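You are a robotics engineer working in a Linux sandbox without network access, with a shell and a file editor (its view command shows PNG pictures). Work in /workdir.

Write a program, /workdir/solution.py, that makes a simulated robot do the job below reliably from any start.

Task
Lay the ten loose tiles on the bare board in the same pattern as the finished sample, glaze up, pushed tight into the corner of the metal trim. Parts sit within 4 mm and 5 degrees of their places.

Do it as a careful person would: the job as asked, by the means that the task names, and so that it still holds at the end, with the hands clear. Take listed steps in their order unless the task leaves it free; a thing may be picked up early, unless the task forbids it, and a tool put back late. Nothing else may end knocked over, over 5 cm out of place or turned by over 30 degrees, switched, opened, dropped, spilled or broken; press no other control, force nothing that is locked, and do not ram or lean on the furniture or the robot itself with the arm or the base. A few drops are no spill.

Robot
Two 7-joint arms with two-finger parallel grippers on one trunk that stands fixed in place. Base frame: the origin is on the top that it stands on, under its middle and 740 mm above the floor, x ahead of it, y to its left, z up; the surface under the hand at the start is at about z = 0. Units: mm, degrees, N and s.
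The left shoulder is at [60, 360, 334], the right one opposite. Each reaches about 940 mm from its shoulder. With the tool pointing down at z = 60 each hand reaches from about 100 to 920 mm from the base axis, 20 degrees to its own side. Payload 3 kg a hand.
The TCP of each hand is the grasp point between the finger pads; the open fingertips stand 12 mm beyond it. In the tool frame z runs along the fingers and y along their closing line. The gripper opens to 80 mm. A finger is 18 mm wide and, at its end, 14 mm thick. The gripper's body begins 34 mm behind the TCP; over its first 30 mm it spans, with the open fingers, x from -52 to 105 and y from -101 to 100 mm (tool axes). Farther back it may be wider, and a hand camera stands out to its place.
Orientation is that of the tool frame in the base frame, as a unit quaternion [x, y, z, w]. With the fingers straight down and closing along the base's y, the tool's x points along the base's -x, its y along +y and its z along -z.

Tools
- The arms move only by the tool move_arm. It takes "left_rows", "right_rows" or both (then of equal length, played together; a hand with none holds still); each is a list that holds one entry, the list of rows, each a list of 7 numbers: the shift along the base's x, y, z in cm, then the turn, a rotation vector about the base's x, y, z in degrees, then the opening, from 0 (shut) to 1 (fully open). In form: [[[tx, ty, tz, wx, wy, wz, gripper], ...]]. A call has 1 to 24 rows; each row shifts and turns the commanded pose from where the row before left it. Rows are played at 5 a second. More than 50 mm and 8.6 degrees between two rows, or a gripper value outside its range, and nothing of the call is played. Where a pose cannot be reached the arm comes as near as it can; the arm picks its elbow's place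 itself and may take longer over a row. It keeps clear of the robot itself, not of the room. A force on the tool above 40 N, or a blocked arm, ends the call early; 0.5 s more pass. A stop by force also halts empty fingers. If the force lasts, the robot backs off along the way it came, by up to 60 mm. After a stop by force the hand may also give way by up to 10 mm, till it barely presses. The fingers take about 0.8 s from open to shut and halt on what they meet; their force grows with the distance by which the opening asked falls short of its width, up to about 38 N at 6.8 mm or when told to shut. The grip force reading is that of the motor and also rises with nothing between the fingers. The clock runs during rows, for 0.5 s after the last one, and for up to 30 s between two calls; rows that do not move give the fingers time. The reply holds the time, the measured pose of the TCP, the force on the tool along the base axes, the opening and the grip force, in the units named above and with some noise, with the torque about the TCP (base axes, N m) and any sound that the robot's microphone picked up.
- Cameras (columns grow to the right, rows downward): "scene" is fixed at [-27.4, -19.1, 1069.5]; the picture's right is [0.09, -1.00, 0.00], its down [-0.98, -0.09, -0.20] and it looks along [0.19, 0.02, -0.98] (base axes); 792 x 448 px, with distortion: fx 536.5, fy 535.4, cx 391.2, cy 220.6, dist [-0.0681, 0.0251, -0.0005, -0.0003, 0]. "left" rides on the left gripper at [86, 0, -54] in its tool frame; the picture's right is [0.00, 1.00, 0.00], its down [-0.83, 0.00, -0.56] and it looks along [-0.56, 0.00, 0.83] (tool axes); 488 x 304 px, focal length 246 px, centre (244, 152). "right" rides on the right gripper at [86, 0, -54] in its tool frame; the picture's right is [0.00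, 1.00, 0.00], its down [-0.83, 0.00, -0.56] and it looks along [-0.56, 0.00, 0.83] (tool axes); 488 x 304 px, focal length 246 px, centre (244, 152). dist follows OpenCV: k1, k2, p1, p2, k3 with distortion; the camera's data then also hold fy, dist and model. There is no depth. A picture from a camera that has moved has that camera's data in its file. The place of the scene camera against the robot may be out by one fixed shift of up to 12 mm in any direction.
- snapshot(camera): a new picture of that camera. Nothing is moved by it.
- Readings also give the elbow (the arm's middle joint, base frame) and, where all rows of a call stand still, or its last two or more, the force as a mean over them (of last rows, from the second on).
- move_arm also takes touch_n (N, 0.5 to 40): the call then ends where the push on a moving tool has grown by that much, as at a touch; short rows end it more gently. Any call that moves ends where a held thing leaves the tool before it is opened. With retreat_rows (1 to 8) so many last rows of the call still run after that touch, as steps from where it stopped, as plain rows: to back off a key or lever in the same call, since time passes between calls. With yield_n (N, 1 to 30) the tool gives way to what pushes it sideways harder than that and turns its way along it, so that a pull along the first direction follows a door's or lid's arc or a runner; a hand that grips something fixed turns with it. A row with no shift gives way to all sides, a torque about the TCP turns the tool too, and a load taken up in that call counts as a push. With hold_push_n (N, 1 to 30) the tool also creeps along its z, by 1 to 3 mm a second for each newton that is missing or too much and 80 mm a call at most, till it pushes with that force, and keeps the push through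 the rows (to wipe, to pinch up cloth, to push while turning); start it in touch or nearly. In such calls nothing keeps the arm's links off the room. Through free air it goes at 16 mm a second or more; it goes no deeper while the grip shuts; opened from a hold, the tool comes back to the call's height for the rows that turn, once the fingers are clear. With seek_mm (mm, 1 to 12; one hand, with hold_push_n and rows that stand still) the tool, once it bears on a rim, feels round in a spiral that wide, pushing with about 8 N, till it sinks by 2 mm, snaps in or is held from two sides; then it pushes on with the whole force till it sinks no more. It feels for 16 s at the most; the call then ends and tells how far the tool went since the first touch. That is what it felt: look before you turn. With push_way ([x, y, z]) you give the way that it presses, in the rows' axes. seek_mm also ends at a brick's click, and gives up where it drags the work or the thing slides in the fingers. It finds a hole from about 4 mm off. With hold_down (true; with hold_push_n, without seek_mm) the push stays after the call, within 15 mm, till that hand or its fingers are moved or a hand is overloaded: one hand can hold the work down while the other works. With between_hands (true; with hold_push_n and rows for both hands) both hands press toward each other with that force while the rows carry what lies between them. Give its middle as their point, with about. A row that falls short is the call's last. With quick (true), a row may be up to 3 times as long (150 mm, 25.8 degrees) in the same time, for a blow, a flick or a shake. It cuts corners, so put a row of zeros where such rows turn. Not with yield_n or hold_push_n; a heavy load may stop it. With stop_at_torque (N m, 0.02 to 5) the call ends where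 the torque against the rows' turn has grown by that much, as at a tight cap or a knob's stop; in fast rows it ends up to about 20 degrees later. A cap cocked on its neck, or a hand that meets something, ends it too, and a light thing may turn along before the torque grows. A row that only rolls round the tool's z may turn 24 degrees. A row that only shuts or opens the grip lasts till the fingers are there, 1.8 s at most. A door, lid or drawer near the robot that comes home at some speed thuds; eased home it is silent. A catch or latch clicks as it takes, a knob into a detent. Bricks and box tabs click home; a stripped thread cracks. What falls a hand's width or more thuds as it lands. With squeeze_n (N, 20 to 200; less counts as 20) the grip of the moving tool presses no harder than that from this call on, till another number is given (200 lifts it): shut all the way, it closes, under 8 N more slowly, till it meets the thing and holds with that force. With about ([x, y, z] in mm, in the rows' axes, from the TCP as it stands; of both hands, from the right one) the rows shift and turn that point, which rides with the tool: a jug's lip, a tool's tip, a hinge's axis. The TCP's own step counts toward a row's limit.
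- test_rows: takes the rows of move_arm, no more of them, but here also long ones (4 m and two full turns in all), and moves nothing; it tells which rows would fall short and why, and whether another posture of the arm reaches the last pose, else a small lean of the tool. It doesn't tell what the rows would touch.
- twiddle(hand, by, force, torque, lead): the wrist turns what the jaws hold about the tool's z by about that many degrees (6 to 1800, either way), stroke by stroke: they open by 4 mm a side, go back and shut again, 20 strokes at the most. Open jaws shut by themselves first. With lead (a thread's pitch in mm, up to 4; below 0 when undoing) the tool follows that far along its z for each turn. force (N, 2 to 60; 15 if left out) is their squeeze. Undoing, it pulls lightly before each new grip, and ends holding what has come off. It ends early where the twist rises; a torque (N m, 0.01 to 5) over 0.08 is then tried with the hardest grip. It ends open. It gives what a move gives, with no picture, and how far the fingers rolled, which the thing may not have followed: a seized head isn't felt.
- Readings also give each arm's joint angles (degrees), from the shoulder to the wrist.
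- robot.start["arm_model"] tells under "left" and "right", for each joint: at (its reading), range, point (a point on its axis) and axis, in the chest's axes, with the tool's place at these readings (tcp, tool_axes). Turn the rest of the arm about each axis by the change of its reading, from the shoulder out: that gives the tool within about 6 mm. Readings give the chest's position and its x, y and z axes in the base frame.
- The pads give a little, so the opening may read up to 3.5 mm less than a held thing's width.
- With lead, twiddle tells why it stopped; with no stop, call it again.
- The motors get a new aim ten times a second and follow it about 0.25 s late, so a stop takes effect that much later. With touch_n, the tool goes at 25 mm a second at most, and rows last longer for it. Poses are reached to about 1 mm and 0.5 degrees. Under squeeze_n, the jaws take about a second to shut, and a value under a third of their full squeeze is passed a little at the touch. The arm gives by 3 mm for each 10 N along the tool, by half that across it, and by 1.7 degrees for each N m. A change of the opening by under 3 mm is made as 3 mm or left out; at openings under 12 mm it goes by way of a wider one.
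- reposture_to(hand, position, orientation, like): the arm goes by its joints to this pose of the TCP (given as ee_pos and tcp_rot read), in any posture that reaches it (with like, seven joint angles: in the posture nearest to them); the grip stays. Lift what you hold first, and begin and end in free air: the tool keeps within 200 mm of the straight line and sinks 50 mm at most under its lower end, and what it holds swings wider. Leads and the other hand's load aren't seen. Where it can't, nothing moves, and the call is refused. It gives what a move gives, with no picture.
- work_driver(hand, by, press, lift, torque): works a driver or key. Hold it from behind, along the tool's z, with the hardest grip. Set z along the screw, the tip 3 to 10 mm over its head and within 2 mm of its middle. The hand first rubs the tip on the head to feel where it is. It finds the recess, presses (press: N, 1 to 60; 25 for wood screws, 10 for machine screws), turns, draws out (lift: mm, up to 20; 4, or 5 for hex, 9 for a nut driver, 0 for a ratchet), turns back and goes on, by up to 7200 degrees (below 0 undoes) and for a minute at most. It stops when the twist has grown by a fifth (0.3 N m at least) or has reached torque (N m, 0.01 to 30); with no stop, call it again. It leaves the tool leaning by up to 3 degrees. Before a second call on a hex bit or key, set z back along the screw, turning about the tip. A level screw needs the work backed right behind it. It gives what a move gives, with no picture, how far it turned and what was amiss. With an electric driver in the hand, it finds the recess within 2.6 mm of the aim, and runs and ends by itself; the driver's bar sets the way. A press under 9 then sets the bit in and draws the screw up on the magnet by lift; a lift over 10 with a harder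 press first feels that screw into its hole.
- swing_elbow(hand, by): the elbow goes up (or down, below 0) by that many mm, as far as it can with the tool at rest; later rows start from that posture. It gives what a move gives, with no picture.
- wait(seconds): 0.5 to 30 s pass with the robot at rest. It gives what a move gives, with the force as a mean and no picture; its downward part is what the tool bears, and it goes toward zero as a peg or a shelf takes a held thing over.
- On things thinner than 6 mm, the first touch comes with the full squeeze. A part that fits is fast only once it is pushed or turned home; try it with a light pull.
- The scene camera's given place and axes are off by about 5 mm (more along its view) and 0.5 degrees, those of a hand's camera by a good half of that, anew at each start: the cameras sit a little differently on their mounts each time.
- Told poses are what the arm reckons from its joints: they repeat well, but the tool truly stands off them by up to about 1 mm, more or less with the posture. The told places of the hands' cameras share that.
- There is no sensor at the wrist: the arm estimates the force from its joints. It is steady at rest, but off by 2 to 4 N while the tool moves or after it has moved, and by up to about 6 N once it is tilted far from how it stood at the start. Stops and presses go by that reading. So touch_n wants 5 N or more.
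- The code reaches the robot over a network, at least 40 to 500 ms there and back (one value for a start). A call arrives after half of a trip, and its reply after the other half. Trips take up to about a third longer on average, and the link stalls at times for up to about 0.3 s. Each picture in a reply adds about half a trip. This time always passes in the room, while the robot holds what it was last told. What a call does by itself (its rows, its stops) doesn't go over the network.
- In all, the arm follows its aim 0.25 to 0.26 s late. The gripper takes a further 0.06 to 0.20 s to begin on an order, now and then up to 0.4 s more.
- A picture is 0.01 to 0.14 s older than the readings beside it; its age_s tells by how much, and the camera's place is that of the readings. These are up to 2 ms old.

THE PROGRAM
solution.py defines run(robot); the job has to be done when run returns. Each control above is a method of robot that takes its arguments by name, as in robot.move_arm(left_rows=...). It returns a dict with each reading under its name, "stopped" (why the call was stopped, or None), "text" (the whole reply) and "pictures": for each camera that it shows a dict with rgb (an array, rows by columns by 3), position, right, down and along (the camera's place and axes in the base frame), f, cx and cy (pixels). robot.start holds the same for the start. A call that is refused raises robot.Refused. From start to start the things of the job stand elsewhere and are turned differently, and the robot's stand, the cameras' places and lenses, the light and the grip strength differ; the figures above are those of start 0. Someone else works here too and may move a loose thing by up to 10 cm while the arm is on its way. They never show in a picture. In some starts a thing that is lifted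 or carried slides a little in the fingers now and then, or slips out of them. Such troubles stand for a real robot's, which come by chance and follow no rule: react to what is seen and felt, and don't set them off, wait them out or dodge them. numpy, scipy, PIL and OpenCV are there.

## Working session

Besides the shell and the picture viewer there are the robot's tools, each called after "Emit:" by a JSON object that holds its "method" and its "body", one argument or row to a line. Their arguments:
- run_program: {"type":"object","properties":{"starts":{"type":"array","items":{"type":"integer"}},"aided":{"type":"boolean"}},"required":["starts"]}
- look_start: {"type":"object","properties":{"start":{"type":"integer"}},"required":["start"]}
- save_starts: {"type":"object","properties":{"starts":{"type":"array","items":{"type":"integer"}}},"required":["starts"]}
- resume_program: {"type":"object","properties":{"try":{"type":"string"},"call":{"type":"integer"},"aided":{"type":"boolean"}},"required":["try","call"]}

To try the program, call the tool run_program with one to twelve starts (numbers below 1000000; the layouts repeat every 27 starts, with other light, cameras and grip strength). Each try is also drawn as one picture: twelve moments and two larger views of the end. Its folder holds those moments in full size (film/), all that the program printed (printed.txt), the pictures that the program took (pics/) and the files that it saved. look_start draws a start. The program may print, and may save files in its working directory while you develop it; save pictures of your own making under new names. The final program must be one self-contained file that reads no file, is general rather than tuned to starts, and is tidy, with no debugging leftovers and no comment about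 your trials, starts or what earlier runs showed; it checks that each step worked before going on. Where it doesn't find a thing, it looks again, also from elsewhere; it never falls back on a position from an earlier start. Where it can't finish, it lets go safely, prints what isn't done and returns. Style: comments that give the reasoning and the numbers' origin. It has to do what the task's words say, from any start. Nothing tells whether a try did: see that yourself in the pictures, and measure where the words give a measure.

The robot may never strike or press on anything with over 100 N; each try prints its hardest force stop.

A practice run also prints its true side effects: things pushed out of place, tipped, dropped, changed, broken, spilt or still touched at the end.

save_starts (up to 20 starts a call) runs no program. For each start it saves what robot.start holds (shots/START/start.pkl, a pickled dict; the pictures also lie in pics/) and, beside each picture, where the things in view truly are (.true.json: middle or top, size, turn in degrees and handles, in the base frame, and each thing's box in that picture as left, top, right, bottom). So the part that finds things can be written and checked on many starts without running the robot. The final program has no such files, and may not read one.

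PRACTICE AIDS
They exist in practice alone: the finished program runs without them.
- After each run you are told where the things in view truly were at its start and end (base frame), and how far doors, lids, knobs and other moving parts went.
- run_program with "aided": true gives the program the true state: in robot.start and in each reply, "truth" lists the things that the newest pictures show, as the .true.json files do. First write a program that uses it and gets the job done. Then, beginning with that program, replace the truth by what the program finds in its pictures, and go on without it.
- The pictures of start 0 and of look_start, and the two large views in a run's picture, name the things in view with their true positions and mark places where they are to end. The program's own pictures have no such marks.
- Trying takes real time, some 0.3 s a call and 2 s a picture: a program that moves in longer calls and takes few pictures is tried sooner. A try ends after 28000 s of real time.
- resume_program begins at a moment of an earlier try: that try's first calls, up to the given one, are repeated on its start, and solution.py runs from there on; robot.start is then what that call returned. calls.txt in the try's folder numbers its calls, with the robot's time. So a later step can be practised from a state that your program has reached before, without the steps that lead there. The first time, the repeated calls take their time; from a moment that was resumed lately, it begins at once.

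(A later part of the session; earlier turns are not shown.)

```bash
cd /workdir/dev && cat paste.py && python3 paste.py <<'EOF'
1011 291 -106 | 291 -105 -93 | 216 -124 87 299 -26 -3 238 -177 -4 369 -133 -3 366 -184 -93 220 -47 -93 317 -155 87 268 -101 87 375 -30 87 347 -80 -3
1012 247 372 | 253 368 -93 | 337 443 -93 308 393 -3 200 295 -2 331 341 -3 328 290 177 230 371 -93 278 317 -93 181 424 -93 177 348 87 260 447 177
1013 306 151 | 306 151 -179 | 386 72 -179 230 200 90 385 149 -89 284 71 -89 232 70 1 308 174 -179 258 121 1 359 225 1 282 224 1 335 97 -89
1014 245 -131 | 245 -130 -86 | 319 -45 -176 242 -51 4 297 -98 4 326 -147 4 330 -199 -176 222 -129 94 277 -176 94 167 -82 94 173 -158 4 200 -209 4
1015 297 474 | 297 478 -95 | 383 551 -95 306 557 -5 242 408 -5 374 449 175 371 398 -95 274 482 85 321 427 85 227 537 -95 221 460 -5 353 502 175
1016 275 455 | 273 460 -87 | 200 433 93 271 540 -177 228 383 3 354 442 3 357 391 3 250 462 93 196 510 93 304 414 93 348 544 3 325 492 -177
1017 270 -154 | 270 -154 -95 | 357 -82 -5 280 -75 175 215 -225 -5 348 -183 -5 344 -235 -5 248 -149 85 201 -94 85 295 -205 85 195 -171 -95 327 -130 -5
1018 191 -13 | 193 -13 -175 | 279 -85 -85 226 -64 95 272 -8 -85 177 -94 5 127 -99 5 193 10 -175 147 -45 5 240 66 5 163 59 -175 115 30 95
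1020 283 478 | 289 482 -90 | 215 459 0 343 511 -180 241 408 -180 369 460 -180 369 408 0 318 434 90 215 536 90 266 485 90 369 562 -90 292 562 0
1022 283 378 | 285 374 -91 | 366 452 179 234 300 -1 340 402 179 363 299 -1 364 350 -1 211 428 89 312 324 89 262 376 -91 210 351 89 289 454 179
1023 206 -112 | 210 -113 178 | 287 -195 -92 290 -118 -92 237 -168 88 185 -192 88 134 -190 88 214 -90 178 161 -140 178 267 -41 178 190 -38 -2 138 -62 88
1003 335 -154 | 335 -154 -180 | 312 -80 90 415 -157 -90 260 -105 90 313 -234 90 260 -234 -180 389 -80 0 287 -183 -180 338 -131 0 415 -234 90 364 -208 90
EOF
ls /workdir /workdir/runs | tail -40
```

```text
"""check pasted end truth: start bx0 by0 | bx by byaw | ten times: colour x y yaw"""
import sys,numpy as np
from check import check
N=dict(y='yellow',w='white',b='blue',g='green')
for line in sys.stdin:
    if not line.strip(): continue
    a,b,c=line.split('|'); a=a.split(); b=list(map(float,b.split())); c=c.split()
    T=[dict(name='board',centre=b[:2],yaw=b[2])]+[dict(name=N[k]+' tile',centre=list(map(float,c[3*i:3*i+2])),yaw=float(c[3*i+2])) for i,k in enumerate('ywwbbgggyw')]
    print(a[0],check(T),'board moved %.0f'%np.hypot(b[0]-float(a[1]),b[1]-float(a[2])))
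1011 nominal 3.6 tight 0.9 twist 0.5 tilt 0 n=10 board moved 1
1012 nominal 3.2 tight 1.5 twist 1.1 tilt 0 n=10 board moved 7
1013 nominal 4.1 tight 1.6 twist 0.5 tilt 0 n=10 board moved 0
1014 nominal 3.8 tight 2.1 twist 0.2 tilt 0 n=10 board moved 1
1015 nominal 3.6 tight 0.8 twist 0.3 tilt 0 n=10 board moved 4
1016 nominal 3.7 tight 1.0 twist 0.1 tilt 0 n=10 board moved 5
1017 nominal 4.1 tight 1.5 twist 0.0 tilt 0 n=10 board moved 0
1018 nominal 4.0 tight 1.1 twist 0.1 tilt 0 n=10 board moved 2
1020 nominal 4.2 tight 0.7 twist 0.0 tilt 0 n=10 board moved 7
1022 nominal 3.4 tight 1.3 twist 0.0 tilt 0 n=10 board moved 4
1023 nominal 4.2 tight 0.9 twist 0.1 tilt 0 n=10 board moved 4
1003 nominal 3.7 tight 1.5 twist 0.1 tilt 0 n=10 board moved 0
020_start199
020_start200
021_start194
022_start194
023_start194
023_start201
023_start202
023_start203
023_start204
023_start205
023_start206
023_start207
023_start208
023_start210
023_start212
023_start213
024_start209
024_start211
024_start214
024_start215
024_start217
024_start218
024_start219
024_start221
024_start222
024_start224
024_start226
024_start227
025_start1003
025_start1011
025_start1012
025_start1013
025_start1014
025_start1015
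025_start1016
025_start1017
025_start1018
025_start1020
025_start1022
025_start1023
```

```bash
cd /workdir/dev && cat check.py && python3 check.py 024; python3 check.py 023; ls /workdir/runs/025_start1020 /workdir/runs/025_start1020/film; ls /workdir/runs/025_start1020/pics | tail -8
```

```text
"""final tile errors against nominal (26+52k) and tight places"""
import sys,glob,pickle,re,numpy as np
PL=[('yellow',25.5,25.5,0),('white',102.5,25.5,0),('white',51.5,76.5,0),('blue',25.5,127.5,0),('blue',25.5,178.5,0),('green',76.5,153.5,90),('green',128.5,102.5,90),('green',179.5,51.5,90),('yellow',179.5,128.5,0),('white',153.5,179.5,0)]
def rot(a): a=np.radians(a); return np.array([[np.cos(a),-np.sin(a)],[np.sin(a),np.cos(a)]])
def check(truth,verbose=False):
    b=next(t for t in truth if 'board' in t['name']); tiles=[t for t in truth if t['name'].endswith('tile')]
    best=None
    for dy in np.linspace(-.5,.5,11):
        yaw=b['yaw']-90+dy; rows=[]
        for c,x,y,a in PL:
            cand=[(rot(-yaw)@(np.array(t['centre'][:2])-b['centre'][:2])+105,t) for t in tiles if t['name'].startswith(c)]
            if not cand: rows.append((99,99,99,99,99,99)); continue
            p,t=min(cand,key=lambda q:np.hypot(*(q[0]-(x,y))))
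            nom=np.ceil(np.array([x,y])/26)*26; s=180 if c in('white','green') else 90
            rows.append((np.hypot(*(p-nom)),np.hypot(*(p-(x,y))),abs((t['yaw']-yaw-a+s/2)%s-s/2),t.get('tilt',0),*(p-(x,y))))
        rows=np.array(rows); sc=(rows[:,1]**2).sum()
        if best is None or sc<best[0]: best=sc,rows
    r=best[1]
    if verbose: print(np.round(r,1))
    return 'nominal %.1f tight %.1f twist %.1f tilt %.0f n=%d'%(*r.max(0)[:4],len(tiles))
if __name__=='__main__':
    for f in sorted(glob.glob(f'/workdir/runs/{sys.argv[1]}_start{sys.argv[2] if len(sys.argv)>2 else "*"}/data.pkl')):
        d=pickle.load(open(f,'rb')); t=d['log'][-1]['truth']
        b0=next((x for x in d['things'] if 'board' in x['name']),None); b1=next((x for x in t if 'board' in x['name']),None)
        print(f.split('/')[-2],b1 and check(t,len(sys.argv)>2),'board moved',b0 and b1 and np.round(np.subtract(b1['centre'],b0['centre'])[:2]),b0 and b1 and b1['yaw']-b0['yaw'])
024_start209 nominal 4.0 tight 1.4 twist 0.4 tilt 0 n=10 board moved [1. 0.] 1.0
024_start211 nominal 3.7 tight 1.1 twist 0.5 tilt 0 n=10 board moved [-1.  0.] 0.0
024_start214 nominal 3.4 tight 1.2 twist 0.1 tilt 0 n=10 board moved [ 1. -1.] -1.0
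024_start215 nominal 3.8 tight 1.0 twist 0.1 tilt 0 n=10 board moved [0. 0.] 0.0
024_start217 nominal 3.3 tight 0.7 twist 0.4 tilt 0 n=10 board moved [ 6. -5.] -1.0
024_start218 nominal 3.0 tight 1.3 twist 0.7 tilt 0 n=10 board moved [ 4. -2.] 0.0
024_start219 nominal 3.9 tight 1.2 twist 0.2 tilt 0 n=10 board moved [1. 0.] 0.0
024_start221 nominal 3.2 tight 2.2 twist 0.5 tilt 0 n=10 board moved [-1. -3.] 1.0
024_start222 nominal 3.7 tight 0.8 twist 0.2 tilt 0 n=10 board moved [1. 1.] -1.0
024_start224 nominal 3.2 tight 1.6 twist 0.6 tilt 0 n=10 board moved [ 2. -4.] 0.0
024_start226 nominal 3.5 tight 1.9 twist 0.7 tilt 0 n=10 board moved [ 3. -4.] -2.0
024_start227 nominal 3.5 tight 1.1 twist 0.5 tilt 0 n=10 board moved [3. 0.] 1.0
023_start194 nominal 5.3 tight 5.2 twist 1.5 tilt 0 n=10 board moved [ 0. -3.] 0.0
023_start201 nominal 4.0 tight 1.1 twist 0.3 tilt 0 n=10 board moved [0. 0.] 0.0
023_start202 nominal 3.3 tight 3.5 twist 0.5 tilt 0 n=10 board moved [ 5. -5.] -1.0
023_start203 nominal 3.3 tight 1.0 twist 0.6 tilt 0 n=10 board moved [ 0. -1.] 0.0
023_start204 nominal 3.7 tight 1.3 twist 0.4 tilt 0 n=10 board moved [1. 0.] 0.0
023_start205 nominal 4.2 tight 1.4 twist 0.5 tilt 0 n=10 board moved [0. 2.] 0.0
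023_start206 nominal 4.7 tight 1.2 twist 0.3 tilt 0 n=10 board moved [-2.  4.] -1.0
023_start207 nominal 3.8 tight 1.4 twist 0.1 tilt 0 n=10 board moved [0. 0.] 0.0
023_start208 nominal 3.9 tight 0.7 twist 0.5 tilt 0 n=10 board moved [2. 1.] 0.0
023_start210 nominal 4.9 tight 1.6 twist 0.7 tilt 0 n=10 board moved [7. 3.] 0.0
023_start212 nominal 3.3 tight 3.9 twist 0.5 tilt 0 n=10 board moved [ 1. -2.] 0.0
023_start213 nominal 3.6 tight 0.8 twist 0.6 tilt 0 n=10 board moved [ 4. -1.] -1.0
/workdir/runs/025_start1020:
calls.txt
film
film.png
pics
printed.txt
solution.py

/workdir/runs/025_start1020/film:
00_0s.png
01_34s.png
02_69s.png
03_135s.png
04_173s.png
05_245s.png
06_308s.png
07_425s.png
08_541s.png
09_764s.png
10_897s.png
11_997s.png
539_left.json
539_left.png
541_left.json
541_left.png
543_left.json
543_left.png
545_left.json
545_left.png
```

```bash
cd /workdir && sed -n 1,330p solution.py
```

```text
"""Lay ten loose tiles on the bare board in the pattern of the finished sample.

The hand cameras survey the table and find the board, the sample and the tiles. The pattern is
read off the sample, counted from the corner of its trim. Working outward from the corner of the
board's trim, each tile is set down a finger's thickness short of its place, pushed home from its
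two open sides, and measured before the next one is fetched.

Units are mm, degrees and N. A pose is a 4 x 4 matrix in the base frame.
"""
import collections
import contextlib
import copy
import heapq
import itertools

import cv2
import numpy as np
from scipy import ndimage
from scipy.spatial.transform import Rotation

HANDS = ("left", "right")


class Trouble(Exception):
    """A step did not work out; the robot looks again and tries anew."""

    blame = 0.3                  # added to that way's cost: enough to try an equally good one


class Blocked(Trouble):
    """A move did not work out, so that way is to be shunned."""

    blame = 2.5


# ---------------------------------------------------------------------------------------------
# Poses
# ---------------------------------------------------------------------------------------------

def shift(x=0.0, y=0.0, z=0.0):
    pose = np.eye(4)
    pose[:3, 3] = x, y, z
    return pose


def turn(axis, degrees):
    i, j = {"x": (1, 2), "y": (2, 0), "z": (0, 1)}[axis]
    c, s = np.cos(np.radians(degrees)), np.sin(np.radians(degrees))
    pose = np.eye(4)
    pose[[i, i, j, j], [i, j, i, j]] = c, -s, s, c
    return pose


def flat_pose(x, y, yaw, z=0.0):
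    return shift(x, y, z) @ turn("z", yaw)


def nudge(step):
    """The pose of a shift (first three numbers) and a rotation vector (last three)."""
    pose = shift(*step[:3])
    pose[:3, :3] = Rotation.from_rotvec(step[3:], degrees=True).as_matrix()
    return pose


def inverse(pose):
    return np.linalg.inv(pose)


def apply(pose, points):
    return np.asarray(points, float) @ pose[:3, :3].T + pose[:3, 3]


def bearing(vector):
    return np.degrees(np.arctan2(vector[1], vector[0]))


def yaw_of(pose):
    return bearing(pose[:, 0])


def tilt_of(pose):
    return np.degrees(np.arccos(np.clip(pose[..., 2, 2], -1, 1)))


def wrap(degrees, period=360):
    return (degrees + period / 2) % period - period / 2


def length(vectors):
    return np.linalg.norm(vectors, axis=-1)


def step_between(a, b):
    """Shift and rotation vector, in base axes, that lead from pose a to pose b."""
    spin = Rotation.from_matrix(b[:3, :3] @ a[:3, :3].T).as_rotvec(degrees=True)
    return b[:3, 3] - a[:3, 3], spin


def apart(a, b):
    """Level distance between two poses."""
    return length(a[:2, 3] - b[:2, 3])


FINGERS_DOWN = turn("y", 180)


# ---------------------------------------------------------------------------------------------
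# The things of the job. Their sizes are measured on the parts; their places are always seen.
# ---------------------------------------------------------------------------------------------

CELLS, PITCH, JOINT = 4, 52.0, 1.0   # the pattern has 4 x 4 cells; a tile is a joint short of them
TILE_CELLS = {"yellow": 1, "blue": 1, "green": 2, "white": 2}
TILE_HEIGHT, TILE_RIM = 12.0, 9.5    # the rim is where the glaze's bevel meets the side
GLAZE_LINE = 5.0                     # below this a tile's side is bare clay
BOARD_TOP, TRIM_TOP, TRIM_WIDTH = 12.7, 24.0, 8.0
LEVELS = (0, BOARD_TOP, BOARD_TOP + TILE_HEIGHT)    # where a tile that has fallen can lie flat
BOARD_INSIDE = 218.0                 # from the trim's inner face to the open edge opposite
BOARD_MIDDLE = shift(*[(BOARD_INSIDE - TRIM_WIDTH) / 2] * 2)
# The sample is a tiled board like ours that leans on an easel. This is the middle of its glazed
# face in the easel's frame, which lies under the easel's middle with x pointing to its back.
FACE_ON_EASEL = shift(-29.4, 0, 156.4) @ turn("z", 180) @ turn("y", 60)

LOW_MARGIN = 2.5                     # kept beside tiles and trim: the errors of seeing and moving
TALLEST = 340.0                      # allowed for where things are unknown: the easel and a third
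TALL_MARGIN = 7.0                    # kept round the easel and other people's things


def box(pose, low, high, sideways=0.0, upward=0.0):
    """A box as (pose of its middle, half sizes), grown by margins."""
    low, high = np.array(low, float), np.array(high, float)
    return pose @ shift(*(low + high) / 2), (high - low) / 2 + (sideways, sideways, upward)


def box_gaps(balls, boxes):
    """Gap between each ball (..., 4) and the nearest of the boxes."""
    gaps = np.full(balls.shape[:-1], np.inf)
    for pose, half in boxes:
        beyond = np.abs((balls[..., :3] - pose[:3, 3]) @ pose[:3, :3]) - half
        gaps = np.minimum(gaps, length(np.maximum(beyond, 0)) + np.minimum(beyond.max(-1), 0))
    return gaps - balls[..., 3]


def as_balls(points, radius=0.0):
    return np.concatenate([points, np.full((*np.shape(points)[:-1], 1), radius)], -1)


def pieces(path, z, size):
    """A level path cut into pieces of about a given size: (pieces, two ends, xyz)."""
    cut = []
    for a, b in zip(path, path[1:]):
        points = np.linspace((*a, z), (*b, z), int(length(np.subtract(a, b)) / size) + 2)
        cut += zip(points, points[1:])
    return np.array(cut)


class Tile:
    """A tile one or two cells long. Its frame is under its middle, x along its length."""

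    def __init__(self, colour, pose):
        self.colour, self.cells, self.pose = colour, TILE_CELLS[colour], pose
        self.half = (np.array([self.cells, 1]) * PITCH - JOINT) / 2
        self.symmetry = 90 * self.cells     # turned by this, it looks the same
        self.outline = self.half * [(1, 1), (-1, 1), (-1, -1), (1, -1), (1, 1)]

    def __str__(self):
        return f"{self.colour} {'square' if self.cells == 1 else 'oblong'} tile"

    def at(self, pose):
        return Tile(self.colour, pose)

    def flat(self, level):
        return self.at(flat_pose(*self.pose[:2, 3], yaw_of(self.pose), level))

    def is_askew(self):
        """Whatever a tile leans on here lifts one side by a rim's height or more."""
        return np.ptp(self.corners()[:, 2]) > TILE_RIM - 2

    def rests(self, boxes):
        """Whether it lies flat on the table, or on these boxes with support round its middle."""
        below = self.at(shift(z=-TILE_RIM)).balls()[:, :3]
        held = below[box_gaps(as_balls(apply(self.pose, below)), boxes) < 1, :2]
        balanced = len(held) > 0 and (held.min(0) * held.max(0) < 1).all()
        return not self.is_askew() and (self.pose[2, 3] < 2 or balanced)

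    def boxes(self, margin=LOW_MARGIN):
        return [box(self.pose, (*-self.half, 0), (*self.half, TILE_HEIGHT), margin)]

    def solids(self):
        return [box(self.pose, (*-self.half, 0), (*self.half, TILE_RIM))]

    def edges(self):
        return np.vstack([pieces(self.outline, z, 14) for z in (TILE_RIM, 0)])

    def corners(self):
        return apply(self.pose, np.c_[self.outline[:4], np.zeros(4)])

    def balls(self):
        """Balls that fill the tile."""
        r = TILE_HEIGHT / 2 - 0.5
        xs, ys = (np.linspace(r - half, half - r, n)
                  for half, n in zip(self.half, (2 * self.cells + 1, 3)))
        return as_balls(apply(self.pose, [(x, y, TILE_HEIGHT / 2) for x in xs for y in ys]), r)


class CloseUp(Tile):
    """A tile from close by, where its bevel and its glaze line show as edges of their own."""

    def __init__(self, tile):
        super().__init__(tile.colour, tile.pose)
        self.top = self.half - (TILE_HEIGHT - TILE_RIM)

    def solids(self):
        return super().solids() + [box(self.pose, (*-self.top, 0), (*self.top, TILE_HEIGHT))]

    def edges(self):
        return np.vstack([super().edges(), pieces(self.outline, GLAZE_LINE, 14),
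                          pieces(np.sign(self.outline) * self.top, TILE_HEIGHT, 14)])


class Board:
    """Its frame is under the inner corner of its trim, x and y along the two strips."""

    def __init__(self, pose):
        self.pose = pose

    def middle(self):
        return (self.pose @ BOARD_MIDDLE)[:3, 3]

    def boxes(self, margin=LOW_MARGIN):
        low = -TRIM_WIDTH, -TRIM_WIDTH, 0
        return [box(self.pose, low, high, margin) for high in (
            (BOARD_INSIDE, BOARD_INSIDE, BOARD_TOP), (0, BOARD_INSIDE, TRIM_TOP),
            (BOARD_INSIDE, 0, TRIM_TOP))]

    def solids(self):
        return self.boxes(0)

    def edges(self):
        a, b = -TRIM_WIDTH, BOARD_INSIDE
        trim = [(a, b), (a, a), (b, a), (b, 0), (0, 0), (0, b), (a, b)]
        return np.vstack([pieces([(b, 0), (b, b), (0, b)], BOARD_TOP, 20),
                          pieces(trim, TRIM_TOP, 20),
                          pieces([(a, a), (b, a), (b, b), (a, b), (a, a)], 0, 20)])


class Work:
    """The board and its tiles as one thing."""

    def __init__(self, board, tiles):
        self.pose = board.pose
        self.parts = [Board(np.eye(4))]
        self.parts += [CloseUp(tile.at(inverse(board.pose) @ tile.pose)) for tile in tiles]

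    def __str__(self):
        return "board"

    def solids(self):
        return [(self.pose @ pose, half) for part in self.parts for pose, half in part.solids()]

    def edges(self):
        return np.vstack([apply(part.pose, part.edges()) for part in self.parts])


class Easel:
    def __init__(self, pose, shades=None):
        self.pose, self.shades = pose, shades   # the shade of each of the sample's cells

    def boxes(self, margin=TALL_MARGIN):
        """Foot plate, front ledge, prop and the sample itself."""
        face = self.pose @ FACE_ON_EASEL
        return [box(self.pose, (-100, -120, 0), (100, 120, 13), margin, margin),
                box(self.pose, (-100, -120, 0), (-66, 120, 46), margin, margin),
                box(self.pose, (0, -113, 0), (75, 113, 200), margin, margin),
                box(face, (-114, -114, -TRIM_TOP), (114, 114, 0), margin, margin)]

    def solids(self):
        return self.boxes(0)


class Scene:
    """What is believed to be where."""

    def __init__(self):
        self.board = self.easel = None
        self.loose, self.laid = [], []
        self.places = []                    # the pattern: tiles in the board's frame, in order
        self.table = None                   # outline of the table top
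        self.clutter = []                   # boxes round other people's things
        self.fenced = [(-1500, 1500)]       # stretches of y that are only passed high up

    def low_things(self):
        return self.loose + self.laid + ([self.board] if self.board else [])

    def tall_boxes(self):
        fences = [box(np.eye(4), (-400, low, 0), (1100, high, TALLEST))
                  for low, high in self.fenced]
        return fences + self.clutter + (self.easel.boxes() if self.easel else [])

    def low_boxes(self, without=None):
        return [each for thing in self.low_things() if thing is not without
                for each in thing.boxes()]

    def solids(self, without=()):
        """What can hide something from a camera."""
        things = [thing for thing in self.low_things() + [self.easel] if thing not in without]
        return [each for thing in things for each in thing.solids()]

    def strays(self):
        """The loose tiles that lie on the board, wholly or in part."""
        return [tile for tile in self.loose if tile.pose[2, 3] > 2
                and box_gaps(tile.flat(0).balls(), self.board.solids()).min() < 2]

    def perched(self):
        """The loose tiles that don't simply lie on the table or the board."""
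        return [tile for tile in self.loose if not self.bears(tile)]

    def bears(self, tile):
        return tile.rests(self.board.solids()[:1])

    def missing(self):
        """The colours of the tiles that the pattern needs and that aren't accounted for."""
        have = collections.Counter(tile.colour for tile in self.loose + self.laid)
        return list((collections.Counter(place.colour for place in self.places) - have).elements())

    def accept(self, tile):
        """Counts a tile as laid. Once it lies tight, its place is surer than any measurement."""
        tile.pose = self.board.pose @ self.places[len(self.laid)].pose
        self.loose.remove(tile)
        self.laid.append(tile)
```

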